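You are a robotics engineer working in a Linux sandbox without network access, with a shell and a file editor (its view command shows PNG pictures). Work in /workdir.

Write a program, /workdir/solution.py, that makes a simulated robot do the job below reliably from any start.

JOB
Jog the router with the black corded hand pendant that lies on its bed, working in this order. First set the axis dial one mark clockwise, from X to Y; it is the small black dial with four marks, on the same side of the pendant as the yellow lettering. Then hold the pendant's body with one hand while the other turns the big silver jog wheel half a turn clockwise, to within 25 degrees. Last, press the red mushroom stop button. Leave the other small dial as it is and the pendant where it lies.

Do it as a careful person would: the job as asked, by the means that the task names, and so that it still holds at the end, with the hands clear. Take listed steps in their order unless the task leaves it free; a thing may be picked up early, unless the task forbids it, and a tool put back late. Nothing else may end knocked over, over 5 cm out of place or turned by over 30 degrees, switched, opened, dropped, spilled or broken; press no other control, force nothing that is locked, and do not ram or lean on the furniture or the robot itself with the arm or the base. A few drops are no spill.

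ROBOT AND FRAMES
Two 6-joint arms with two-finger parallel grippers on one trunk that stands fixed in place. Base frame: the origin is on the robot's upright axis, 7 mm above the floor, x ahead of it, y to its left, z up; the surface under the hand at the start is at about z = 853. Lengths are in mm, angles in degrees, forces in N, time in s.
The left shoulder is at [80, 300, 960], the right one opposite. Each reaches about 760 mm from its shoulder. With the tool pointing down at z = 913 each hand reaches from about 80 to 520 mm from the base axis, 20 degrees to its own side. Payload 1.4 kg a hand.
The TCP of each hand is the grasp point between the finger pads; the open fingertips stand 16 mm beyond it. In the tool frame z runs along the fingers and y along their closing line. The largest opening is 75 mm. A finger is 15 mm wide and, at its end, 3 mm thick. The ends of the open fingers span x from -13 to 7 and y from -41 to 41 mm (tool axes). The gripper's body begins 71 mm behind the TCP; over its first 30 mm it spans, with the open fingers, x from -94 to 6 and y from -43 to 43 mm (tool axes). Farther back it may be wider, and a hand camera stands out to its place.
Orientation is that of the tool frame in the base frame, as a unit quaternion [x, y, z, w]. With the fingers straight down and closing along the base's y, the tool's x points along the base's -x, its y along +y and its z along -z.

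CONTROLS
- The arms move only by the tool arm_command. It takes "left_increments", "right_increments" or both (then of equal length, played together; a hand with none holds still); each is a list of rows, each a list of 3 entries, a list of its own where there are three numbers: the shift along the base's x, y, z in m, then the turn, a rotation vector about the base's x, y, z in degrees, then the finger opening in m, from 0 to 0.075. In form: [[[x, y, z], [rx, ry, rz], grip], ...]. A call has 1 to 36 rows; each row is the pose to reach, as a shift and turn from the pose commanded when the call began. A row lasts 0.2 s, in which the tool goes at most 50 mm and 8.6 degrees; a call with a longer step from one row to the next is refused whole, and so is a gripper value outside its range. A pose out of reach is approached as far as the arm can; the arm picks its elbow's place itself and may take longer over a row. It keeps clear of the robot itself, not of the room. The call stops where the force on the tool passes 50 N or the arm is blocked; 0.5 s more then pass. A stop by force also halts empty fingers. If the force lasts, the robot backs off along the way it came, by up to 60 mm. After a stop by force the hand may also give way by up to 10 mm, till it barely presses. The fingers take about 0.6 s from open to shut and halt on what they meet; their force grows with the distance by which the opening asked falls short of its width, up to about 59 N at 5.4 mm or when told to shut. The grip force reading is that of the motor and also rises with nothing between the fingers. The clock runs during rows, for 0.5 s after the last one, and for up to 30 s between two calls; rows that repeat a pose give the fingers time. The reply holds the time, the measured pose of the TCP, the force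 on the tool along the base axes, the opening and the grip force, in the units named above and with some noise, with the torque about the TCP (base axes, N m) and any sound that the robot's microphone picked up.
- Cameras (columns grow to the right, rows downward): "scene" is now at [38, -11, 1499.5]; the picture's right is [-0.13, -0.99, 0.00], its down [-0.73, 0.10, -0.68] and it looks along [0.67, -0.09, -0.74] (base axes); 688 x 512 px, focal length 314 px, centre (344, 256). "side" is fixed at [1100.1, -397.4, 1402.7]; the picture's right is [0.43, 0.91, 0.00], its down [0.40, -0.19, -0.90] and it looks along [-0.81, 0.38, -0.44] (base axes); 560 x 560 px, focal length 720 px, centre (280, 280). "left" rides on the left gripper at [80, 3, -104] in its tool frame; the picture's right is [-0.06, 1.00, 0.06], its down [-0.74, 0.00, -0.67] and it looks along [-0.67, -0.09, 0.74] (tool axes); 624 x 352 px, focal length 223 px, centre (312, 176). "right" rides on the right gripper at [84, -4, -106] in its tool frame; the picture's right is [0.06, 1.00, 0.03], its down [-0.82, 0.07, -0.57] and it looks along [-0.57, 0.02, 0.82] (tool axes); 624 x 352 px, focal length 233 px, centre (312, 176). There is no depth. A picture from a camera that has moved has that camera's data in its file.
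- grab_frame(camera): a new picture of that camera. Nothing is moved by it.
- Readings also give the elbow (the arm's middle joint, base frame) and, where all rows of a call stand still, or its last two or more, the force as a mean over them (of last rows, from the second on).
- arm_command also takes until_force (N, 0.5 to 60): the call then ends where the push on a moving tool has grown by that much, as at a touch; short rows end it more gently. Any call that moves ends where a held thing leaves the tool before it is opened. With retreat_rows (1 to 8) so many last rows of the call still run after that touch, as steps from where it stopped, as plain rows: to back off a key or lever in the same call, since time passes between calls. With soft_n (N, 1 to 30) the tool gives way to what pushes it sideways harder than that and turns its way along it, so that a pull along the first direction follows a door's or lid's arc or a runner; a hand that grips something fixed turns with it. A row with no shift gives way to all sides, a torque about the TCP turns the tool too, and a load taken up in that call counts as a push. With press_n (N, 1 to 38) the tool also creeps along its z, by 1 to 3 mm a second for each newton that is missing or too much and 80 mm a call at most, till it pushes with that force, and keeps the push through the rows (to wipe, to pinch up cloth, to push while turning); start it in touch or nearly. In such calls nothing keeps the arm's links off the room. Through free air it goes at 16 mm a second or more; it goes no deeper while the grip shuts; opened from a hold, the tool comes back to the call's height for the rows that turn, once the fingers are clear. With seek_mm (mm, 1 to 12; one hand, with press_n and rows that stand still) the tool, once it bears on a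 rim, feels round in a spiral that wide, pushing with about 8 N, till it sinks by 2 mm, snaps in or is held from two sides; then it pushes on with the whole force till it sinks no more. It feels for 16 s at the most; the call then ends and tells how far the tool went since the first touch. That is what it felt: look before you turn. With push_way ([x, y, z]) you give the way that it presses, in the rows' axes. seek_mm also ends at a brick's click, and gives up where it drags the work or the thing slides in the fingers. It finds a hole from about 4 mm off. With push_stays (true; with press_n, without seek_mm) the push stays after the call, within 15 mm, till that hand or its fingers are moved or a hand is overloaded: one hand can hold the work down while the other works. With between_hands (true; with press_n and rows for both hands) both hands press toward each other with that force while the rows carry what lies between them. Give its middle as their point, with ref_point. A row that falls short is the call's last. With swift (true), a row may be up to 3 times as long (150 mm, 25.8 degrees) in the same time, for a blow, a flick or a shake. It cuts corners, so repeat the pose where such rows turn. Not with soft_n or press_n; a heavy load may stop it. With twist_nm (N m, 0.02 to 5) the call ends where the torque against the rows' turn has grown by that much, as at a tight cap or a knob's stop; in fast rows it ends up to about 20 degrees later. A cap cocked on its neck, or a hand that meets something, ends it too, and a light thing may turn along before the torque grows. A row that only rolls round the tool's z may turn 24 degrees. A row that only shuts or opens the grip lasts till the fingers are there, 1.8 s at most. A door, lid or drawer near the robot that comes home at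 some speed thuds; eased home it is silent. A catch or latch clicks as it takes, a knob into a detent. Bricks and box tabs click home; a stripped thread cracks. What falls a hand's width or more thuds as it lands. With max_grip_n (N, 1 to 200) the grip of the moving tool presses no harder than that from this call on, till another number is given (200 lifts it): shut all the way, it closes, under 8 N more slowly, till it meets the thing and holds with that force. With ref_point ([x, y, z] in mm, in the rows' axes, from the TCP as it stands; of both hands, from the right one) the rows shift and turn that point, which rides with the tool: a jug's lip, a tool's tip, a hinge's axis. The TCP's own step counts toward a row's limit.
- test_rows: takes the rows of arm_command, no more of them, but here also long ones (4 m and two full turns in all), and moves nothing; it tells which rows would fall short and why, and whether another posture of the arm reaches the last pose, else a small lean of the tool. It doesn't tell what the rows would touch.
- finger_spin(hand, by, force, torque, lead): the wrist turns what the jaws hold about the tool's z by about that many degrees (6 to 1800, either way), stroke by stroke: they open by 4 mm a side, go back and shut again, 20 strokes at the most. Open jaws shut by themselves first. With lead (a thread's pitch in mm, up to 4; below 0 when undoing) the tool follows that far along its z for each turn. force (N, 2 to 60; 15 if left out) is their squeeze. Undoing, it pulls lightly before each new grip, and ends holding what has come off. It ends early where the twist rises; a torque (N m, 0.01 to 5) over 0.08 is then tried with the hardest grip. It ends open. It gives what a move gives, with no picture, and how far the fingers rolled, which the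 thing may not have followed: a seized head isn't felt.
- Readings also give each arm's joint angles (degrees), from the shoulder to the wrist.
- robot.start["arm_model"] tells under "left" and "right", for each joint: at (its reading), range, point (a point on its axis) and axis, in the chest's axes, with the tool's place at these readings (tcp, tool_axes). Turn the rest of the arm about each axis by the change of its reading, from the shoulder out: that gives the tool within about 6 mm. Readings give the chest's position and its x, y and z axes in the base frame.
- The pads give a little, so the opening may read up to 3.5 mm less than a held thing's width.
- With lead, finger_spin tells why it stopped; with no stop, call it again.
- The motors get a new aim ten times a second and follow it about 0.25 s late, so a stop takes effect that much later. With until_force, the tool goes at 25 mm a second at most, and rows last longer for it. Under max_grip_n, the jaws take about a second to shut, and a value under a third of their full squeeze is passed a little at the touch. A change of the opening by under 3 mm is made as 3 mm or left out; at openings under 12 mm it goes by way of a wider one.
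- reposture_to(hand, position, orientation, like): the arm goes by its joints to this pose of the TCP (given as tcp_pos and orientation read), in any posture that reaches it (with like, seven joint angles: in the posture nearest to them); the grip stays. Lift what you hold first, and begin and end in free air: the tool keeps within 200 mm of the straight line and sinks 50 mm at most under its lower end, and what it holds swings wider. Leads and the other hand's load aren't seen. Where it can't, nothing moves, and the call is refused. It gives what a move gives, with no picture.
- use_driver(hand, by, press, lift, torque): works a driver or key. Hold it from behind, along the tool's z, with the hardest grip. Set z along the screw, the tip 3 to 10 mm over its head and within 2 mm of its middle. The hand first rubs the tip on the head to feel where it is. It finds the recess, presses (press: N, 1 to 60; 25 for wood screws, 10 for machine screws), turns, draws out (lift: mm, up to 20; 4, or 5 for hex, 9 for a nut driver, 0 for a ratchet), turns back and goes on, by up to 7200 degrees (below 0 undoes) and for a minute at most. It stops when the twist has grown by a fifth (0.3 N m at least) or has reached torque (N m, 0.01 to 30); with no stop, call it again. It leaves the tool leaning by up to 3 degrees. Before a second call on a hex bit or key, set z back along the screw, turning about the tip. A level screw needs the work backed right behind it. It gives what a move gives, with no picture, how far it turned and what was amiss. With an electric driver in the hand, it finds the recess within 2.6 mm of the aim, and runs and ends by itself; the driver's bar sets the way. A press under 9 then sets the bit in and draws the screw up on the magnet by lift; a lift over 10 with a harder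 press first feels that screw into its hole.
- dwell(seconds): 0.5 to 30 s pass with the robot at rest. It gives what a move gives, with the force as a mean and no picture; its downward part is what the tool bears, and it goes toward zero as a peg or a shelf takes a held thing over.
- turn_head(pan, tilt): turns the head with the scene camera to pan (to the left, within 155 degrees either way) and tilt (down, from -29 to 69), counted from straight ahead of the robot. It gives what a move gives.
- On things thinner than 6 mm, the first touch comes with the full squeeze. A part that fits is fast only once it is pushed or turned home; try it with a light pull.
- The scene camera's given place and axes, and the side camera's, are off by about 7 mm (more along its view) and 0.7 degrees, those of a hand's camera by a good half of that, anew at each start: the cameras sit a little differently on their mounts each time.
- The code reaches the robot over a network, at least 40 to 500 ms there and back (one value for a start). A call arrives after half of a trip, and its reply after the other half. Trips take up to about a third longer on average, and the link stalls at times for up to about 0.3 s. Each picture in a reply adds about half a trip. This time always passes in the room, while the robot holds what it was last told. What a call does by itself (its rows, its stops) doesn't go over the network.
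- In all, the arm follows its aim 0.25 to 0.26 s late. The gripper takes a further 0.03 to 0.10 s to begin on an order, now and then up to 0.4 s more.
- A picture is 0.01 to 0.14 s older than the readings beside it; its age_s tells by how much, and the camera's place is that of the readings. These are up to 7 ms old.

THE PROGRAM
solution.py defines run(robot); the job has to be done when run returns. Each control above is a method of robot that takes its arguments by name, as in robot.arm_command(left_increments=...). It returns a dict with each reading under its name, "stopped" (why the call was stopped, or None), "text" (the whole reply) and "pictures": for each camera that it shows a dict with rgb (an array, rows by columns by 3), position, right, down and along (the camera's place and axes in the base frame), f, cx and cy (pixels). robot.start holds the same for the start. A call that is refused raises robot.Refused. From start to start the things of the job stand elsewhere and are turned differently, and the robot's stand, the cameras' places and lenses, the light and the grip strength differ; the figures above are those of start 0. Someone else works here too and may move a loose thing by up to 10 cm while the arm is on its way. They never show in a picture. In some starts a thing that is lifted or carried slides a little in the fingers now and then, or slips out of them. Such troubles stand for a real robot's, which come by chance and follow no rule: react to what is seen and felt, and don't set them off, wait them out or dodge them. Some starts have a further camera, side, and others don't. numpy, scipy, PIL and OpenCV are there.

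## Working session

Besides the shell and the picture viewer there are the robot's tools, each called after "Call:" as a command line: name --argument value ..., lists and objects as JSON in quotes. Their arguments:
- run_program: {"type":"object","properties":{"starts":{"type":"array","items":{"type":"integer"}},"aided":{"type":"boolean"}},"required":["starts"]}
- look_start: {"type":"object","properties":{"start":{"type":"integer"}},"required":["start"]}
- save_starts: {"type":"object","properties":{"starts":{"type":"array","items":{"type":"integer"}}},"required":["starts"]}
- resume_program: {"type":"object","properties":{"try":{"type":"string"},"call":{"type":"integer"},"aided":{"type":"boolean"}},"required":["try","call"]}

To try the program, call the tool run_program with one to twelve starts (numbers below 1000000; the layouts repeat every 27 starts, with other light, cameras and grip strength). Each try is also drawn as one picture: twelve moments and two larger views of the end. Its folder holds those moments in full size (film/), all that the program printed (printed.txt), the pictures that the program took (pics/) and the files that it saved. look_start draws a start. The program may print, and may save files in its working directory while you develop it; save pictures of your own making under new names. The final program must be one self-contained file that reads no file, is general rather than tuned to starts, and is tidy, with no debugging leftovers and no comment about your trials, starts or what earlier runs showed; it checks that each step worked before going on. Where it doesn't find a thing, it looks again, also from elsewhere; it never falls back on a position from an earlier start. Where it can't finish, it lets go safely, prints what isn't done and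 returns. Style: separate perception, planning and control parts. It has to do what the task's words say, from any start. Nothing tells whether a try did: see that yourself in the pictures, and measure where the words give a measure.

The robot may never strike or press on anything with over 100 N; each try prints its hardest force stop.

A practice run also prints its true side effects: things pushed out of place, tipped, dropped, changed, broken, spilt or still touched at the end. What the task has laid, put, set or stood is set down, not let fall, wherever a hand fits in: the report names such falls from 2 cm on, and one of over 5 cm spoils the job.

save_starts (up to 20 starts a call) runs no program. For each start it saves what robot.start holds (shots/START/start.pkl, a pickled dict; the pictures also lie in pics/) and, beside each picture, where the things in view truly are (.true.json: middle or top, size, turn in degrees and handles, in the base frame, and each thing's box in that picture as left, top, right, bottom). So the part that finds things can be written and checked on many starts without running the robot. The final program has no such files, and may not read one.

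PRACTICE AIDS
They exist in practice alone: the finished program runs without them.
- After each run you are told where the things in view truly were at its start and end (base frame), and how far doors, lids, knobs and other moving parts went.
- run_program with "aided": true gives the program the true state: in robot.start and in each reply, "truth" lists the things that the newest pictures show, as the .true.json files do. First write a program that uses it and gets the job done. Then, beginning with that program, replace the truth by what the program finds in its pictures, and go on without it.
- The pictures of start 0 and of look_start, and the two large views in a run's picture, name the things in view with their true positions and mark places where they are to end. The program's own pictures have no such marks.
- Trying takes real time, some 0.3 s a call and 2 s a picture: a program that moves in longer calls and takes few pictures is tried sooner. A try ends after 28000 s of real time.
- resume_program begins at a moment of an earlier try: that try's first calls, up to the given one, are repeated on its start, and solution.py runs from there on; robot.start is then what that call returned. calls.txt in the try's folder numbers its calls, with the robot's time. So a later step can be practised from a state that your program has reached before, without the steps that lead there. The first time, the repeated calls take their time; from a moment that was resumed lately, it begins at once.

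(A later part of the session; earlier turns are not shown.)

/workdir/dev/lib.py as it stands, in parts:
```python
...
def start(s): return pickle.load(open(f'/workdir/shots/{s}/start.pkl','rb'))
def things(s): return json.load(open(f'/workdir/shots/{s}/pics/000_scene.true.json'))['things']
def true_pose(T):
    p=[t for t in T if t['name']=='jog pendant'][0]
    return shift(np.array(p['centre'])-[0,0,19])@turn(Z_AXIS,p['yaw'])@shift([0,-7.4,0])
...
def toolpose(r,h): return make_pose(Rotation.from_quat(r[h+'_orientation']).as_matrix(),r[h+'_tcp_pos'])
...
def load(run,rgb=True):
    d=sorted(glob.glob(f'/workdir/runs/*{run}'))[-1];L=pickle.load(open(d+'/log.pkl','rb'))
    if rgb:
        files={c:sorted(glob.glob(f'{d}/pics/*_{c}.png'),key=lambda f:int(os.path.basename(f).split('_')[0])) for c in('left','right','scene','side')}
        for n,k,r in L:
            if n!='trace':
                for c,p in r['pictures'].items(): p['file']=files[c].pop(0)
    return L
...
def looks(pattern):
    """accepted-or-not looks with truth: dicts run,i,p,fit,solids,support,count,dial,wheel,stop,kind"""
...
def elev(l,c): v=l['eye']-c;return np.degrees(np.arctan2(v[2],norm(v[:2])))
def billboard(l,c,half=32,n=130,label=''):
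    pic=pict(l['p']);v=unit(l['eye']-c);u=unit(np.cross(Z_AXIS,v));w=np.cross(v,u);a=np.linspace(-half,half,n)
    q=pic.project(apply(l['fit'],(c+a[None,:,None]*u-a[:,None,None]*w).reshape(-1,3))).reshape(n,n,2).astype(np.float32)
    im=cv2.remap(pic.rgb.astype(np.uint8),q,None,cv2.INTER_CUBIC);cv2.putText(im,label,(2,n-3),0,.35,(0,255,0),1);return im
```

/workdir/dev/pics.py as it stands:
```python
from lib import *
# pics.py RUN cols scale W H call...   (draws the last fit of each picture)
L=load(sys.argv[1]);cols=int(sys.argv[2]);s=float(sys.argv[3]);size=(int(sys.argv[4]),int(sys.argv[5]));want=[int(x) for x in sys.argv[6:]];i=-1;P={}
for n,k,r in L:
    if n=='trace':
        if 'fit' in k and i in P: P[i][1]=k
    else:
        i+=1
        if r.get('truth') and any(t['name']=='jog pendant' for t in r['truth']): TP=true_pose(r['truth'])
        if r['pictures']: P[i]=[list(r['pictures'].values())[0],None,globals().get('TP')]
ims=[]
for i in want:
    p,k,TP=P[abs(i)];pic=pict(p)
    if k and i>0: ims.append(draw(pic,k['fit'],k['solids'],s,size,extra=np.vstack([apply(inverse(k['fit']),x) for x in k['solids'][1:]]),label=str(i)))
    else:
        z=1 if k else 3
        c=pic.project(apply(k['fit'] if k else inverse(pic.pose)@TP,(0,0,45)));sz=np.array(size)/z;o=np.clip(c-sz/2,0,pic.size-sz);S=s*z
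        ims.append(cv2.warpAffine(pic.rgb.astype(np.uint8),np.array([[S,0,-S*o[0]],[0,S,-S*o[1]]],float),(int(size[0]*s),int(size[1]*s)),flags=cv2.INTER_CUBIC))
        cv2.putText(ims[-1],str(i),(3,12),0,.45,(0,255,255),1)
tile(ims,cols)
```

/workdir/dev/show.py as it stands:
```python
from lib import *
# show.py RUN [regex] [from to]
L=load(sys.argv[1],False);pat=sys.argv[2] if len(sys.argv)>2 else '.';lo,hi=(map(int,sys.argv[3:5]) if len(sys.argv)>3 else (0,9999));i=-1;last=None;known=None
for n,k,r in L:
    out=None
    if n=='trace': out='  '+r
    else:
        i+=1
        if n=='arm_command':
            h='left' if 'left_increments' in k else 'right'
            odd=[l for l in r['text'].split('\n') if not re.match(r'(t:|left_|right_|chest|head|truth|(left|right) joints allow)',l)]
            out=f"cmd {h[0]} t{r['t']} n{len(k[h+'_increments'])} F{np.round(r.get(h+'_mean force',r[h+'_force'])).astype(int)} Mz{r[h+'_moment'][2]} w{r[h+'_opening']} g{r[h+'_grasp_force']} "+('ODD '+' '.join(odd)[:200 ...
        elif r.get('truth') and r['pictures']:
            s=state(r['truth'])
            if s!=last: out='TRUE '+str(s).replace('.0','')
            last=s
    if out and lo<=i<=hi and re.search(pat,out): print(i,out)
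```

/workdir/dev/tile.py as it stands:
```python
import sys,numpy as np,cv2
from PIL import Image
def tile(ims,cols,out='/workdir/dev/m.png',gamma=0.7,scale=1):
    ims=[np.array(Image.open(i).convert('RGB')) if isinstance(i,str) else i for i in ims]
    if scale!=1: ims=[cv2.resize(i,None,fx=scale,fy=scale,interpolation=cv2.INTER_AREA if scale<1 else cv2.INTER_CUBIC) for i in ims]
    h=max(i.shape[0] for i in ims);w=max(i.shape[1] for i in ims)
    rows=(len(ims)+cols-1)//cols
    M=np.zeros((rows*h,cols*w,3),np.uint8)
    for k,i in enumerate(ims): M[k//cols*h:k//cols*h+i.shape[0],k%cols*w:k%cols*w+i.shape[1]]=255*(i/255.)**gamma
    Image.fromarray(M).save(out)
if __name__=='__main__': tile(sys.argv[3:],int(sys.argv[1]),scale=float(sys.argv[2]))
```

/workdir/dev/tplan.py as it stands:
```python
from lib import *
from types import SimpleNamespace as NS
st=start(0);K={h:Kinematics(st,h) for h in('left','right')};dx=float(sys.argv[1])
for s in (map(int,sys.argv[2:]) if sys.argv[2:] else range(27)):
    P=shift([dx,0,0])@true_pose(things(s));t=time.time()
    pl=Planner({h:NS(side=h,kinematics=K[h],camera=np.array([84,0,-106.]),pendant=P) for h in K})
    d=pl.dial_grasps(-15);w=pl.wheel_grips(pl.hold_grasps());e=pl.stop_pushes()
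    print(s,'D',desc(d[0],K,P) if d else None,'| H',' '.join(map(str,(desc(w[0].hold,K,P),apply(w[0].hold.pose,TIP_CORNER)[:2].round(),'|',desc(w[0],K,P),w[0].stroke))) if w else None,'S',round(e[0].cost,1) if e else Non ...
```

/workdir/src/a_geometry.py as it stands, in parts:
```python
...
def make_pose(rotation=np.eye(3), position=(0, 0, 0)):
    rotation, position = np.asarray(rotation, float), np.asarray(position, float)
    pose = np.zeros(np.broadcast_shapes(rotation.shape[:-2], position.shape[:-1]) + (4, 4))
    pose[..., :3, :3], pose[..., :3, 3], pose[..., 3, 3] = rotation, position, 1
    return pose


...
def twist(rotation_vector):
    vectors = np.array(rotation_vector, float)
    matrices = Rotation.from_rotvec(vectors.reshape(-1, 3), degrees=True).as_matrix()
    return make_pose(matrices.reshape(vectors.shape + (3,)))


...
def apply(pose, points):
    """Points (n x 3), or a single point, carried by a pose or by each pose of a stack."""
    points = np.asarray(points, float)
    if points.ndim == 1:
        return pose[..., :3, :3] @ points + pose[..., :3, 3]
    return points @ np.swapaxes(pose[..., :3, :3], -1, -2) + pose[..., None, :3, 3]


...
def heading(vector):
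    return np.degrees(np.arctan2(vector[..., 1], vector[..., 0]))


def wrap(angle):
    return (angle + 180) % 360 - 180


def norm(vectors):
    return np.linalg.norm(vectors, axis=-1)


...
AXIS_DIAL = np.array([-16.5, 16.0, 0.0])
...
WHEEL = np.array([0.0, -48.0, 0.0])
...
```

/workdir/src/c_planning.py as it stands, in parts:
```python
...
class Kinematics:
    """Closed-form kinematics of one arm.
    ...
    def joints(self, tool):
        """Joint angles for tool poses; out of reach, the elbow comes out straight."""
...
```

View /workdir/dev/m.png

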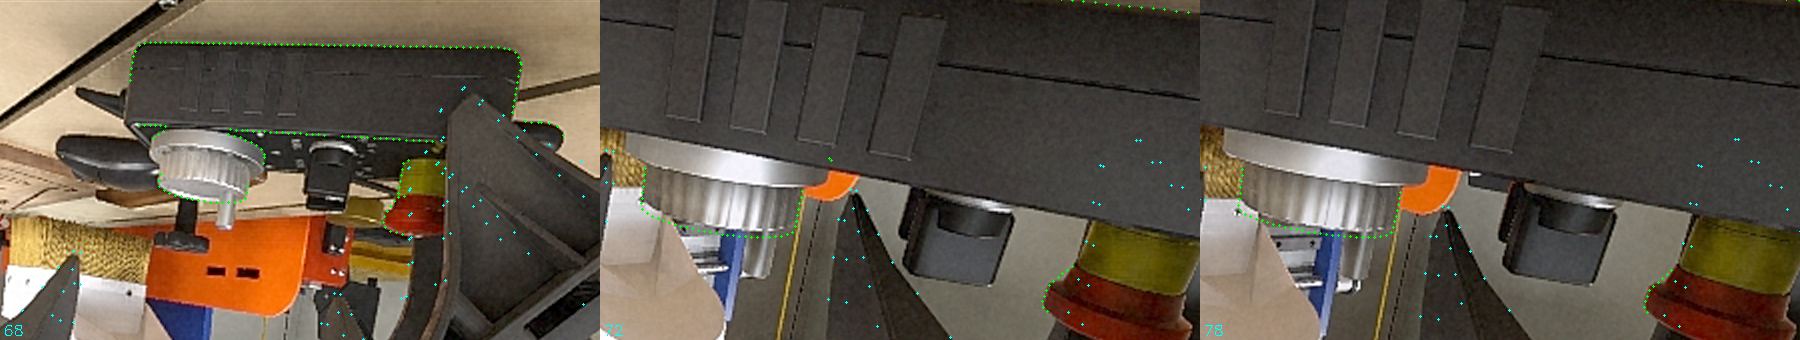

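```bash
cd /workdir/dev; python3 tplan.py 0; python3 - <<'E'
from lib import *
st=start(0);K={h:Kinematics(st,h) for h in('left','right')}
print(st['arm_model']['left']['range'],st['arm_model']['left']['at'],K['left'].origin,K['left'].links,K['left'].wrist,K['left'].offset)
for s in range(27):
    P=true_pose(things(s));w=apply(P,WHEEL)
    o=f"{s} {P[:3,3].round()} y{heading(P[:3,1]):.0f} "+' '.join(f"{h[0]}{norm((w-K[h].origin)[:2]):.0f}/{wrap(heading(P[:3,1])-heading(w-K[h].origin)-180):.0f}" for h in K)
    if s<13: Q=true_pose(things(s+27));o+=f" | {(Q-P)[:3,3].round()} {heading(Q[:3,1])-heading(P[:3,1]):.0f}"
    print(o)
E
```

```text
0 D l w7 c0.8 t44 b105 l0 e59 | H r w9 c7.8 t49 b170 l10 e47 [ -0. 106.] | l w46 c9.2 t28 b140 l0 e49 60 S 3.7 0.9
1 D l w19 c3.2 t64 b-3 l0 e43 | H l w72 c1.4 t52 b-90 l0 e42 [ 0. 67.] | r w46 c11.3 t66 b10 l0 e29 20 S 3.7 0.4
2 D l w7 c0.2 t28 b-75 l0 e62 | H l w72 c0.9 t52 b-90 l0 e98 [ 0. 67.] | r w46 c2.6 t44 b35 l0 e51 60 S 1.3 1.5
3 D r w19 c7.2 t48 b165 l0 e28 | H r w0 c21.1 t52 b160 l0 e48 [27. 40.] | l w46 c23.8 t62 b90 l0 e59 45 S 4.5 0.4
4 D r w19 c1.6 t52 b21 l0 e66 | H l w72 c0.7 t48 b-90 l0 e46 [ 0. 67.] | r w46 c2.5 t48 b50 l0 e49 60 S 2.8 1.0
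5 D l w19 c1.5 t48 b15 l0 e57 | H l w9 c7.5 t49 b0 l-10 e45 [  0. 106.] | r w46 c9.1 t44 b85 l0 e51 60 S 3.9 0.7
6 D l w7 c0.2 t32 b105 l0 e61 | H r w9 c7.4 t49 b-180 l10 e46 [ -0. 106.] | l w46 c8.7 t12 b135 l0 e48 60 S 2.8 1.3
7 D r w19 c5.3 t48 b-153 l-6 e44 | H r w9 c6.7 t45 b-180 l10 e52 [  0. 106.] | l w46 c8.5 t52 b165 l0 e49 60 S 3.8 0.6
8 D l w7 c0.4 t36 b-75 l0 e50 | H r w72 c3.1 t56 b-90 l0 e68 [ 0. 67.] | l w46 c8.7 t44 b-125 l0 e56 30 S 1.7 1.2
9 D r w19 c1.3 t36 b15 l0 e48 | H l w72 c0.6 t48 b-90 l0 e74 [ 0. 59.] | r w46 c3.2 t44 b20 l0 e42 45 S 2.8 1.0
10 D r w7 c0.1 t20 b105 l0 e58 | H r w72 c0.7 t20 b90 l0 e42 [-0. 66.] | l w46 c11.2 t66 b95 l0 e45 20 S 2.0 1.5
11 D r w19 c2.0 t60 b27 l0 e66 | H l w9 c7.6 t51 b0 l-20 e48 [  0. 106.] | r w46 c9.4 t56 b50 l0 e54 60 S 4.8 0.4
12 D r w19 c1.5 t44 b9 l0 e50 | H l w72 c0.6 t48 b-90 l0 e53 [ 0. 67.] | r w46 c4.6 t60 b10 l0 e39 30 S 2.4 0.9
13 D r w7 c0.8 t29 b-75 l-6 e46 | H r w72 c0.9 t52 b-90 l0 e93 [ 0. 67.] | l w46 c2.6 t48 b-160 l0 e52 60 S 1.4 1.2
14 D l w7 c0.9 t40 b-75 l6 e50 | H l w72 c0.9 t52 b-90 l0 e93 [ 0. 67.] | r w46 c4.8 t62 b10 l0 e40 30 S 2.4 0.9
15 D r w7 c2.2 t40 b-81 l0 e40 | H r w72 c0.5 t44 b-90 l0 e77 [ 0. 60.] | l w46 c4.4 t52 b-165 l0 e64 45 S 2.4 0.9
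16 D r w19 c1.5 t40 b21 l0 e65 | H l w72 c1.1 t52 b-90 l0 e45 [ 0. 67.] | r w46 c2.5 t32 b55 l0 e52 60 S 2.7 1.4
17 D l w7 c1.9 t52 b105 l-6 e46 | H r w0 c20.5 t48 b160 l0 e53 [ 27. -10.] | l w46 c24.4 t64 b60 l0 e92 45 S 4.8 0.6
18 D r w7 c0.4 t40 b105 l0 e61 | H l w0 c21.9 t60 b40 l0 e49 [-27.  40.] | r w46 c24.5 t62 b175 l0 e45 45 S 3.5 0.7
19 D r w7 c2.3 t45 b-75 l12 e60 | H l w9 c7.8 t55 b-180 l20 e76 [ -0. 106.] | r w46 c11.9 t62 b-25 l0 e43 30 S 2.8 0.7
20 D l w7 c1.4 t40 b-75 l0 e45 | H l w72 c0.9 t52 b-90 l0 e93 [ 0. 67.] | r w46 c4.4 t60 b10 l0 e46 30 S 2.4 1.0
21 D l w7 c0.2 t28 b-75 l0 e55 | H l w72 c0.5 t44 b-90 l0 e104 [ 0. 68.] | r w46 c4.9 t60 b10 l0 e37 30 S 1.1 1.5
22 D r w19 c2.6 t64 b27 l0 e48 | H l w9 c7.7 t51 b0 l-20 e46 [  0. 106.] | r w46 c11.4 t64 b25 l0 e45 30 S 5.2 0.2
23 D l w19 c1.5 t44 b9 l0 e50 | H l w9 c6.5 t36 b0 l0 e46 [ -0. 106.] | r w46 c8.4 t56 b70 l0 e50 60 S 3.5 0.7
24 D r w19 c4.2 t64 b-3 l0 e35 | H l w72 c0.6 t48 b-90 l0 e52 [ 0. 67.] | r w46 c22.0 t68 b-15 l0 e15 15 S 4.1 0.3
25 D r w7 c0.4 t44 b105 l0 e54 | H l w9 c12.2 t56 b10 l0 e35 [  0. 106.] | r w46 c13.6 t32 b120 l0 e52 60 S 4.5 0.8
26 D l w19 c5.8 t48 b-177 l0 e44 | H r w72 c0.9 t48 b-90 l0 e43 [ 0. 67.] | l w46 c3.0 t56 b-160 l0 e65 60 S 3.7 0.6
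[[-148.0, 173.0], [-88.0, 118.0], [0.0, 0.0], [2.0, 175.0], [-88.0, 88.0], [2.0, 178.0], [-118.0, 118.0]] [0.36, 26.6, 0.0, 93.25, 59.6, 89.67, -0.21] [ 59.8 300.  959.9] [263.9 252.3  74. ] [ -43.9   -0.  -166.3] 20.00099997500125
0 [554.  38. 853.] y-46 l514/160 r593/95 | [0. 0. 0.] 0
1 [672.  82. 859.] y119 l686/-39 r720/-89 | [0. 0. 0.] 0
2 [517.  69. 852.] y117 l552/-33 r580/-97 | [0. 0. 0.] 0
3 [ 629. -102.  852.] y-23 l650/-167 r568/135 | [0. 0. 0.] 0
4 [576.  13. 863.] y100 l622/-47 r588/-107 | [0. 0. 0.] 0
5 [596.   6. 861.] y60 l613/-87 r577/-147 | [0. 0. 0.] 0
6 [501.  87. 868.] y-41 l444/163 r583/93 | [0. 0. 0.] 0
7 [615. -36. 851.] y-74 l615/134 r624/76 | [0. 0. 0.] 0
8 [550.  73. 850.] y179 l585/22 r655/-36 | [0. 0. 0.] 0
9 [567. -43. 867.] y128 l658/-17 r579/-74 | [0. 0. 0.] 0
10 [ 475. -133.  853.] y6 l571/-124 r401/162 | [0. 0. 0.] 0
11 [651. -57. 857.] y87 l714/-58 r620/-111 | [0. 0. 0.] 0
12 [ 602. -125.  850.] y147 l737/5 r601/-47 | [0. 0. 0.] 0
13 [528. -78. 852.] y-115 l592/99 r556/37
14 [589.  37. 859.] y146 l639/-7 r648/-63
15 [568.   0. 858.] y-132 l601/74 r636/16
16 [534. -32. 861.] y89 l607/-52 r522/-116
17 [589.  -4. 861.] y-7 l566/-155 r568/141
18 [ 569. -128.  856.] y9 l635/-128 r490/169
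19 [604. -40. 868.] y174 l685/24 r645/-29
20 [568. -14. 852.] y152 l645/3 r610/-54
21 [522.  69. 851.] y163 l564/9 r620/-52
22 [692. -24. 863.] y101 l741/-49 r681/-99
23 [605.  47. 861.] y83 l618/-68 r617/-126
24 [689.  26. 859.] y146 l734/-10 r733/-58
25 [566. -43. 862.] y29 l591/-113 r520/-178
26 [608.  44. 867.] y-111 l603/90 r686/34
```

```bash
cd /workdir/dev; python3 show.py 008_start3 'cmd|home|swing|SETB' 138 170 | cut -c1-120; cat an4.py; python3 an4.py 008_start3 155 169
```

```text
138 cmd l t267.1 n6 F[-3  2  1] Mz0.0 w46.2 g15.6 
139 cmd l t270.4 n12 F[-9  5  0] Mz0.09 w46.2 g15.0 
139   swing 30.0 [1.1 -0.7 0.4] [0.2 -0.0 0.2] 46.2 37.4
140 cmd l t272.3 n4 F[-9  4  0] Mz0.05 w70.2 g0.1 
142 cmd l t274.7 n3 F[ 2  0 -1] Mz0.03 w70.2 g0.0 
143   home left [-2.4 0.7 -3.7] -2.0
144 cmd l t278.7 n12 F[ 6 -3 -1] Mz-0.05 w70.2 g0.1 
144   swing -30.2 [1.5 -1.0 8.5] [0.8 -0.2 -0.1] 70.2 60.2
146 cmd l t281.0 n3 F[ 8 -5  0] Mz-0.07 w70.2 g0.0 
147   home left [0.9 -1.3 5.2] -0.4
148 cmd l t283.4 n3 F[ 5 -3 -1] Mz-0.03 w70.2 g0.2 
149   home left [0.6 -0.7 4.4] -0.2
150 cmd l t285.5 n2 F[ 2 -1 -1] Mz-0.05 w70.2 g0.0 
151   home left [1.2 0.1 3.2] 0.8
152 cmd l t287.6 n2 F[ 3 -2 -2] Mz0.01 w70.2 g0.0 
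153   home left [-0.1 0.8 -0.7] 0.5
154 cmd l t292.1 n6 F[ 2 -1 -1] Mz-0.06 w45.4 g12.5 
155 cmd l t295.3 n12 F[-8  3  0] Mz0.07 w45.4 g12.3 
155   swing 30.0 [0.5 -1.5 0.7] [0.7 -0.3 -0.8] 45.4 38.2
156 cmd l t297.2 n4 F[-4  2  0] Mz0.07 w70.3 g0.1 
158 cmd l t299.6 n3 F[-3  1  0] Mz0.07 w70.3 g0.0 
159   home left [0.1 4.9 -8.9] 1.5
160 cmd l t302.1 n4 F[-5  2  1] Mz0.01 w70.3 g0.1 
161   home left [0.2 4.9 -11.1] 1.8
162 cmd l t304.6 n4 F[-2  0  2] Mz0.02 w70.3 g0.1 
163   home left [-1.0 5.3 -13.8] 0.8
164 cmd l t307.2 n4 F[ 9 -3  0] Mz0.0 w70.3 g0.2 
165   home left [1.6 3.4 -8.5] 2.7
166 cmd l t309.4 n3 F[-3  2  0] Mz0.02 w70.3 g0.0 
167   home left [-1.5 5.6 -14.9] 0.4
168 cmd l t312.1 n5 F[-10   5   0] Mz0.02 w70.3 g0.0 
169   home left [1.4 4.9 -11.5] 3.1
169   SETBACK the left hand stays 13 mm off its place
170 cmd l t315.7 n10 F[ 7 -4  0] Mz0.04 w70.3 g0.1 
from lib import *
np.set_printoptions(precision=2)
L=load(sys.argv[1],False);st=L[0][2];K={h:Kinematics(st,h) for h in('left','right')};aim={h:make_pose(np.diag([-1,1,-1.]),[397.5,300 if h=='left' else -300,885.5]) for h in K};aim={h:toolpose(st,h) for h in K};prev={h:K[h].joints(aim[h]) for h in K};i=-1
lo,hi=map(int,sys.argv[2:4])
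for n,k,r in L:
    if n=='trace': continue
    i+=1
    if n!='arm_command': continue
    h='left' if 'left_increments' in k else 'right';row=k[h+'_increments'][-1];a=aim[h]
    aim[h]=make_pose(twist(row[1])[:3,:3]@a[:3,:3],a[:3,3]+np.array(row[0])*1000)
    q=K[h].joints(toolpose(r,h));qc=K[h].joints(aim[h])
    if lo<=i<=hi: print(i,h[0],'dcmd',(qc-K[h].joints(a))[:5],'dq',(q-prev[h])[:5],'lag',(qc-q)[:5])
    prev[h]=q
155 l dcmd [  6.51  12.41 -23.06  20.23  32.69] dq [  6.42  11.15 -22.48  20.92  30.86] lag [ 0.02 -0.61  0.66 -1.29  1.71]
156 l dcmd [0. 0. 0. 0. 0.] dq [ 0.04  0.29 -1.06 -0.1   1.34] lag [-0.02 -0.9   1.72 -1.18  0.37]
158 l dcmd [ 0.26  0.37 -0.78  1.34  0.46] dq [ 0.12  0.21 -0.87  0.9   0.42] lag [ 0.11 -0.74  1.81 -0.75  0.41]
160 l dcmd [ 0.23  0.39 -0.81  0.8   0.42] dq [ 0.19  0.1  -0.46  0.24  0.73] lag [ 0.16 -0.44  1.45 -0.19  0.1 ]
162 l dcmd [ 0.19  0.31 -0.42  0.11  0.73] dq [ 0.07  0.31 -0.89  0.4   0.42] lag [ 0.28 -0.44  1.93 -0.48  0.41]
164 l dcmd [ 0.06  0.44 -0.84  0.76  0.42] dq [ 0.14  0.39 -0.18  0.07  0.53] lag [ 0.2  -0.39  1.26  0.21  0.31]
166 l dcmd [ 0.09  0.18 -0.19 -1.05  0.52] dq [ 0.08  0.36 -1.16  0.49  0.58] lag [ 0.2  -0.57  2.23 -1.33  0.25]
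168 l dcmd [ 0.14  0.59 -1.05  1.74  0.59] dq [ 0.05  0.36 -0.31  1.05  0.42] lag [ 0.29 -0.34  1.49 -0.64  0.41]
```

```bash
cd /workdir/dev; python3 show.py 008_start1 'REACH|grip|swing|SETB|WHEEL|TRUE' 40 400| cut -c1-100 | awk '{printf "%s | ", $0} NR%2==0{print ""}'; python3 show.py 008_start1 'home|SETB' 40 400 | grep -B6 SETB | cut -c1-60
```

```text
42   REACH left 72.0 0.9 52.0 [-7.1 52.0 45.2 42.5 39.7 42.0] | 54 TRUE ([667, 87, 878], 29, 0, 15, -0, 0, 0) | 
64   SETBACK the left hand stays 18 mm off its place | 75   REACH left 72.0 4.0 52.0 [-6.8 53.0 43.5 44.1 40.1 42.5] | 
88   grip left 72.0 72.9 | 92   REACH right 46.4 12.6 66.0 [25.8 61.6 34.0 16.3 -12.4 -4.9] | 
112   SETBACK the right hand stays 7 mm off its place | 121 TRUE ([666, 87, 878], 29, 0, 15, 0, 0, 0) | 
129   REACH left 72.0 3.8 52.0 [-7.3 51.7 46.0 41.7 39.4 41.5] | 148   grip left 72.0 74.0 | 
152   REACH right 46.4 15.4 66.0 [25.6 61.9 33.3 16.9 -13.0 -5.1] | 171   grip right 46.4 45.6 | 
172   swing 20.0 [0.2 0.1 0.8] [0.1 -0.2 -0.8] 45.6 35.3 | 174 TRUE ([666, 87, 878], 29, 0, 15, 0, 18.9, 0) | 
177   swing -19.2 [1.3 -2.8 -3.0] [-0.1 0.4 -0.6] 70.6 35.6 | 181   grip right 46.4 45.4 | 
182   swing 20.0 [0.7 -1.1 -0.0] [-0.1 0.0 -1.0] 45.4 37.9 | 184 TRUE ([667, 87, 878], 29, 0, 15, 0, 37, 0) | 
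187   swing -19.0 [1.9 0.2 3.5] [-0.0 -0.5 -0.1] 70.5 39.0 | 197   grip right 46.4 45.0 | 
198   swing 20.0 [0.9 -1.3 0.1] [-0.4 0.1 -0.9] 45.0 40.0 | 200 TRUE ([667, 87, 878], 29, 0, 15, 0, 54.7, 0) | 
208 TRUE ([667, 87, 878], 29, 0, 15, 0, 53.7, 0) | 210 TRUE ([667, 87, 878], 29, 0, 15, 0, 53.6, 0) | 
212 TRUE ([667, 87, 878], 29, 0, 15, 0, 53.5, 0) | 213   swing -19.1 [-0.4 0.6 -2.0] [-0.2 -0.2 0.2] 70.0 43.1 | 
214 TRUE ([667, 87, 878], 29, 0, 15, 0, 53.6, 0) | 220 TRUE ([667, 87, 878], 29, 0, 15, 0, 53.9, 0) | 
226   SETBACK the right hand stays 8 mm off its place | 243   REACH left 72.0 4.0 52.0 [-7.0 53.0 43.4 44.1 40.1 42.3] | 
256   grip left 72.0 72.5 | 258 TRUE ([666, 87, 878], 29, 0, 15, 0, 53.9, 0) | 
260   REACH right 46.4 36.7 66.0 [25.8 61.7 33.5 17.0 -12.4 -4.9] | 267   grip right 46.4 46.0 | 
268   swing 20.0 [0.2 -0.1 -0.2] [0.1 -0.1 -0.5] 46.0 34.4 | 270 TRUE ([666, 87, 878], 29, 0, 15, 0, 73.3, 0) | 
273   swing -19.5 [1.6 -4.2 -5.1] [0.3 0.5 -0.6] 70.0 33.8 | 279   grip right 46.4 46.0 | 
280   swing 20.0 [0.2 -0.4 -0.1] [-0.3 0.1 -0.4] 45.9 35.7 | 282 TRUE ([666, 87, 878], 29, 0, 15, -0, 94.1, 0) | 
289   swing -19.6 [1.3 -0.6 -6.4] [0.3 0.6 -0.4] 71.0 34.8 | 295   grip right 46.4 46.0 | 
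296   swing 20.0 [0.3 0.1 0.1] [-0.1 -0.1 -0.4] 46.0 34.4 | 298 TRUE ([666, 87, 878], 29, 0, 15, -0, 113.4, 0) | 
303   swing -19.6 [0.5 -0.2 -5.1] [-0.1 0.4 -0.6] 70.0 35.3 | 311   grip right 46.4 46.0 | 
312   swing 20.0 [0.9 -1.2 1.0] [-0.3 -0.1 -0.7] 45.9 36.3 | 314 TRUE ([667, 88, 878], 29, 0, 15, -0, 132.3, 0) | 
317   swing -19.3 [1.0 -2.1 -1.2] [0.1 0.3 -0.2] 69.9 35.4 | 320 TRUE ([667, 87, 878], 29, 0, 15, -0, 132.3, 0) | 
321   grip right 46.4 45.8 | 322   swing 20.0 [0.7 -1.2 0.2] [-0.4 -0.0 -0.5] 45.8 36.0 | 
324 TRUE ([667, 87, 878], 29, 0, 15, -0, 152.2, 0) | 327   swing -19.5 [0.5 -1.6 4.1] [-0.1 -0.4 -0.6] 70.6 34.1 | 
339   grip right 46.4 46.4 | 340   swing 20.0 [0.2 -0.4 -0.0] [-0.1 -0.3 0.1] 46.2 34.3 | 
342 TRUE ([667, 88, 878], 29, 0, 15, -0, 172.3, 0) | 345   swing -20.1 [1.8 -2.5 -1.2] [0.0 0.2 -0.7] 70.2 35.5 | 
346 TRUE ([667, 88, 878], 29, 0, 15, -0, 172.5, 0) | 351   grip right 46.4 46.0 | 
352   swing 8.7 [0.5 -1.0 -0.6] [-0.1 0.3 -0.6] 46.0 37.4 | 354 TRUE ([667, 88, 878], 29, 0, 15, -0, 180.4, 0) | 
358   WHEEL 179.4 222.0 13.1 0.1 | 360   WHEEL 179.4 200.0 24.9 0.5 | 
368 TRUE ([666, 87, 878], 29, 0, 15, -0, 180.4, 0) | 368   REACH left 0 3.5 44.0 [-16.8 43.3 46.5 42.8 -0.8 1.2] | 
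380 TRUE ([666, 87, 878], 29, 0, 15, -0, 180.4, 4.5) | 54   home left [-3.0 3.0 -20.2] -2.5
56   home left [-3.8 2.5 -19.7] -3.1
58   home left [-3.4 2.8 -19.1] -2.4
60   home left [-2.9 3.1 -18.5] -1.5
62   home left [-2.8 3.1 -18.2] -1.3
64   home left [-2.3 2.4 -17.6] -0.9
64   SETBACK the left hand stays 18 mm off its place
--
102   home right [-0.2 0.2 -7.6] 0.1
104   home right [0.2 -0.3 4.1] -0.3
106   home right [1.7 2.0 9.1] 0.7
108   home right [1.2 1.1 7.1] 0.2
110   home right [1.1 1.3 7.1] 0.5
112   home right [0.7 1.1 7.0] 0.6
112   SETBACK the right hand stays 7 mm off its place
--
216   home right [-0.6 4.0 -4.7] 3.6
218   home right [0.8 1.5 6.1] 0.6
220   home right [-1.0 -11.5 4.7] -8.4
222   home right [-0.8 -5.8 -5.8] -3.9
224   home right [1.1 -4.1 0.2] -3.9
226   home right [3.4 7.3 -0.3] 3.6
226   SETBACK the right hand stays 8 mm off its place
```

```bash
cd /workdir/dev; python3 show.py 008_start1 'look|home' 44 56| cut -c1-90; python3 an4.py 008_start1 99 112; python3 show.py 008_start1 'look|home' 200 226| cut -c1-90; python3 pics.py 008_start1 3 1 624 352 52 54 88 200 206 224
```

```text
44   look left fine 82.1 163 0.5 [-1.3 -0.6 -1.3] [-0.0 0.0 0.3]
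46   look left close 51.3 101 0.4 [-2.8 0.1 -0.2] [0.5 0.5 -0.3]
46   home left [-2.9 1.7 -0.1] -1.8
48   look left close 53.2 101 0.4 [0.3 1.5 1.1] [-0.0 0.1 -0.1]
48   home left [-0.2 2.2 0.6] 0.9
50   look left close 51.7 104 0.4 [0.3 1.0 0.2] [0.2 -0.1 -0.1]
50   home left [-0.0 2.3 0.7] 1.1
52   look left close 50.3 101 0.4 [0.2 0.5 0.4] [-0.0 0.2 -0.1]
52   home left [0.1 1.5 0.8] 0.9
54   look left close 51.8 99 0.4 [-0.4 0.4 -2.8] [-0.5 0.1 -0.1]
54   home left [-3.0 3.0 -20.2] -2.5
56   look left close 62.1 95 0.4 [-0.3 0.2 -0.1] [-0.4 -0.2 -0.0]
56   home left [-3.8 2.5 -19.7] -3.1
99 r dcmd [-0.25 -1.43 -0.01  1.48 -0.  ] dq [-0.24  0.   -0.08  1.25 -0.02] lag [-0.24 -0.73 -0.41  1.04  0.03]
101 r dcmd [-0.05  2.49 -0.04 -0.51  0.  ] dq [-0.1   0.44  0.26 -0.18 -0.14] lag [-0.19  1.33 -0.7   0.71  0.17]
103 r dcmd [ 0.18  0.7  -0.06 -0.1   0.  ] dq [ 0.05  1.19 -0.5   0.35 -0.01] lag [-0.06  0.84 -0.27  0.27  0.19]
105 r dcmd [-0.19 -1.7   0.08  0.23 -0.  ] dq [-0.15 -0.11  0.75  0.07 -0.15] lag [-0.09 -0.75 -0.95  0.42  0.34]
107 r dcmd [ 0.12 -0.26  0.77 -1.04 -0.15] dq [ 0.07 -0.19  0.38 -0.75  0.08] lag [-0.04 -0.82 -0.56  0.13  0.1 ]
109 r dcmd [ 0.02 -0.14  0.38 -0.4   0.08] dq [-0.02  0.   -0.01  0.   -0.02] lag [ 0.   -0.95 -0.17 -0.27  0.2 ]
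111 r dcmd [-0.    0.   -0.    0.   -0.02] dq [ 0.    0.04 -0.02 -0.11  0.03] lag [-0.   -0.99 -0.15 -0.16  0.16]
200   look right close 44.3 62 0.6 [-2.6 -6.1 -3.8] [1.1 0.1 -1.0]
202   look right close 42.8 64 0.6 [1.1 -5.6 1.1] [-1.2 -0.1 1.3]
202   home right [0.8 -4.2 9.5] -4.1
204   look right close 45.1 72 0.6 [0.9 0.2 -0.3] [0.3 0.4 -0.3]
204   home right [3.3 -2.3 10.8] -3.0
206   look right close 46.4 70 0.6 [-1.3 -3.6 -0.0] [-0.8 -0.1 0.9]
206   home right [0.8 -6.1 8.5] -5.8
208   look right close 39.4 53 0.7 [-0.1 0.2 0.0] [0.2 -0.2 0.1]
208   home right [-0.5 -1.1 5.3] -0.7
210   look right close 60.1 80 0.7 [-0.8 -1.3 0.3] [0.1 0.2 -0.1]
210   home right [-0.1 -1.0 4.4] -0.7
212   look right close 45.9 56 1.2 [-0.1 1.9 0.3] [0.7 0.2 -0.4]
212   home right [0.8 1.0 -1.8] 0.6
214   look right close 43.0 66 0.8 [-1.1 3.2 -1.0] [1.9 -0.0 -1.7]
216   look right close 50.2 75 0.6 [-0.0 2.5 -0.7] [0.2 -0.8 0.9]
216   home right [-0.6 4.0 -4.7] 3.6
218   look right close 29.1 57 0.9 [0.9 2.4 1.2] [-1.1 0.1 0.9]
218   home right [0.8 1.5 6.1] 0.6
220   look right close 43.3 71 0.5 [0.1 -11.6 3.1] [-0.0 0.9 1.8]
220   home right [-1.0 -11.5 4.7] -8.4
222   look right close 37.6 67 0.6 [0.9 -0.1 -2.2] [-0.6 0.0 -1.0]
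222   home right [-0.8 -5.8 -5.8] -3.9
224   look right close 40.3 75 0.6 [1.5 9.3 -2.3] [-1.1 -0.3 0.1]
224   home right [1.1 -4.1 0.2] -3.9
226   look right close 48.0 73 0.7 [2.8 7.4 -1.6] [0.4 -0.3 -1.1]
226   home right [3.4 7.3 -0.3] 3.6Traceback (most recent call last):
  File "/workdir/dev/pics.py", line 13, in <module>
    p,k,TP=P[abs(i)];pic=pict(p)
           ~^^^^^^^^
KeyError: 88
```

View /workdir/dev/m.png

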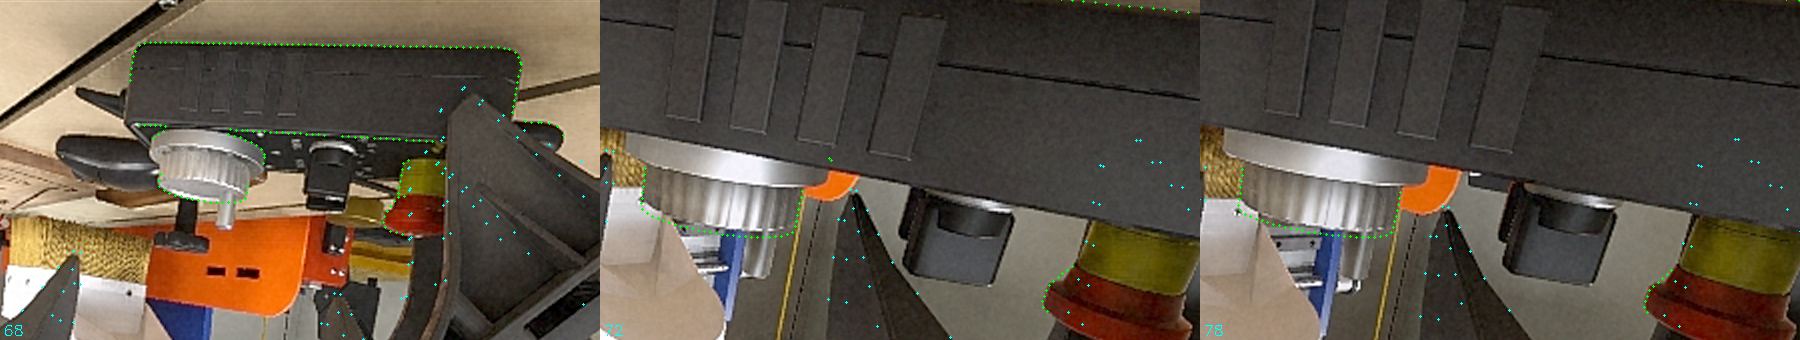

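```bash
cd /workdir/dev; python3 pics.py 008_start1 3 1 624 352 52 54 174 200 220 224
```

```text
(no output)
```

View /workdir/dev/m.png

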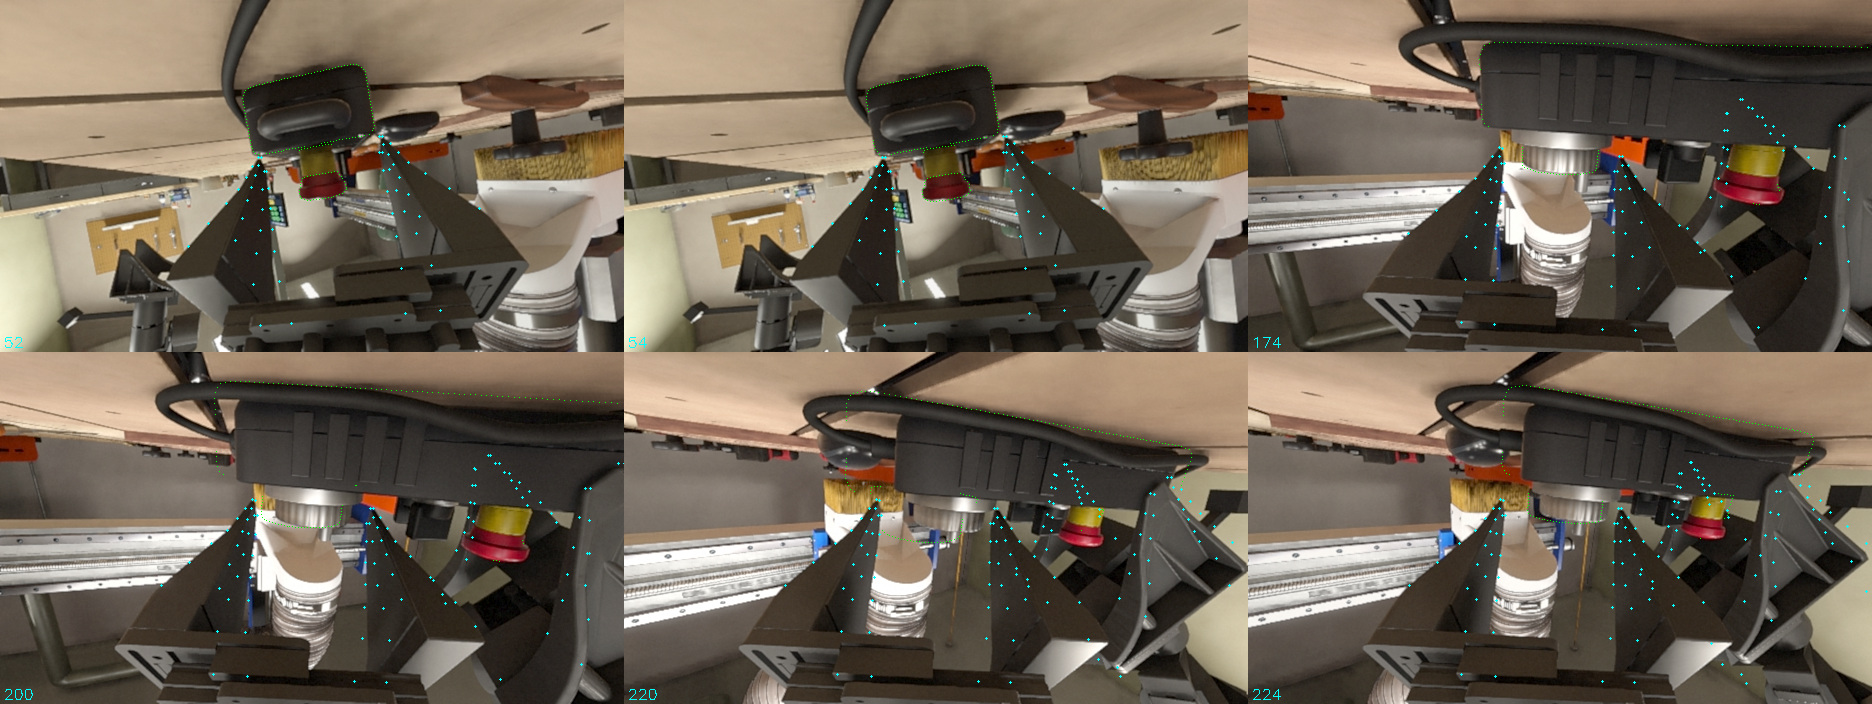

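```bash
cd /workdir/dev; cat > an5.py <<'E'
from lib import *
# per-joint lag jumps on direction reversal in short moves
for d in sorted(x for p in sys.argv[1].split(',') for x in glob.glob(f'/workdir/runs/{p}')):
    L=load(os.path.basename(d),False);st=L[0][2];K={h:Kinematics(st,h) for h in('left','right')};aim={h:toolpose(st,h) for h in K};prev={h:toolpose(st,h) for h in K};last={h:None for h in K};out={h:[] for h in K}
    for n,k,r in L:
        if n!='arm_command': continue
        h='left' if 'left_increments' in k else 'right';row=k[h+'_increments'][-1];a=aim[h]
        aim[h]=make_pose(twist(row[1])[:3,:3]@a[:3,:3],a[:3,3]+np.array(row[0])*1000);T=toolpose(r,h)
        if r['stopped']: aim[h]=T;last[h]=None
        dq=K[h].joints(T)-K[h].joints(prev[h]);lag=aim[h][2,3]-T[2,3];R=norm((T[:3,3]-K[h].origin)[:2]);prev[h]=T
        if np.abs(dq[2:]).max()>8 or r[h+'_grasp_force']>2: last[h]=None;continue
        if abs(dq[1])>.25:
            s=np.sign(dq[1])
            if last[h] and last[h][0]!=s: out[h].append((int(R),round(np.degrees(-s*(lag-last[h][1])/2/R),2)))
            last[h]=(s,lag)
    print(os.path.basename(d),*[h[0]+' '+' '.join(f'{a}:{b}' for a,b in sorted(out[h])[::max(1,len(out[h])//6)]) for h in K])
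E
python3 an5.py '007*,008*'
```

```text
007_start0 l  r 
007_start17 l 615:0.69 r 
007_start22 l  r 
007_start8 l  r 563:0.68
008_start0 l  r 
008_start1 l 600:1.59 616:0.9 r 691:0.44 703:0.66 703:0.76 704:0.83
008_start22 l  r 666:0.8 667:1.01 673:0.63 675:0.53 675:0.79 676:0.65 685:0.65
008_start24 l  r 716:0.53 717:-0.12
008_start3 l 642:0.94 644:0.9 646:0.68 r 622:0.97 623:0.93
```

```bash
cd /workdir/dev; cat t3.py; cat > t4.py <<'E'
from lib import *
Ls=[l for l in looks(sys.argv[1]) if l['support']>60 and l['kind']!='close']
c=AXIS_DIAL+[0,0,56];ims=[]
for l in Ls:
    d=norm(l['eye']-c)
    if d<200 and elev(l,c)>20 and l['seen'][0]: ims.append(billboard(l,c,17,140,f"{l['run'][9:]} {l['i']} e{elev(l,c):.0f} d{d:.0f} {l['dial']:.0f}"))
print(len(ims));tile(ims[:48],12)
E
python3 t4.py '007*,008*'
```

```text
from lib import *
D=[l for l in looks(sys.argv[1]) if l['support']>55 and l['count']>80];print(len(D));W=[];Q=[]
for l in D:
    pic=pict(l['p']);fg=l['solids'][:5]
    c=WHEEL+[0,0,68]
    if l['seen'][1]:
        s=crank_scores(pic,l['fit'],fg+([apply(l['fit'],SOLIDS['cap'])] if l['eye'][1]>60 else []))
        if s is not None:
            a=WHEEL_SETTINGS[s.argmax()];W.append((elev(l,c),norm(l['eye']-c),wrap(a-l['wheel']),s.max(),s.max()-s[abs(wrap(WHEEL_SETTINGS-a))>20].max(),l['run'],l['i']))
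    c=AXIS_DIAL+[0,0,61]
    if l['seen'][0] and abs(abs(l['dial'])-15)<3:
        s=pointer_scores(pic,l['fit'],fg);o=np.sort(s);Q.append((elev(l,c),norm(l['eye']-c),DIAL_MARKS[s.argmax()]-l['dial'],o[-1],o[-1]-o[-2],l['run'],l['i']))
for name,R in(('wheel',W),('dial',Q)):
    a=np.array([r[:5] for r in R])
    for lo,hi in((-30,0),(0,10),(10,20),(20,30),(30,90)):
      for dl,dh in((0,190),(190,400)):
        m=(a[:,0]>=lo)&(a[:,0]<hi)&(a[:,1]>=dl)&(a[:,1]<dh)
        if m.any(): b=a[m];ok=abs(b[:,2])<12;print(name,lo,dl,'n',m.sum(),'ok',ok.sum(),'sd %.1f'%b[ok,2].std(),'margin ok',np.percentile(b[ok,4],[10,50]) if ok.any() else '','score ok',np.percentile(b[ok,3],[10,50]) if ok.any() else '','bad',[(round(x[2]),round(x[3],1).item(),round(x[4],1).item()) for x in b[~ok][np.argsort(-b[~ok,4])[:3]]])
pickle.dump((W,Q),open('WQ.pkl','wb'))
23
```

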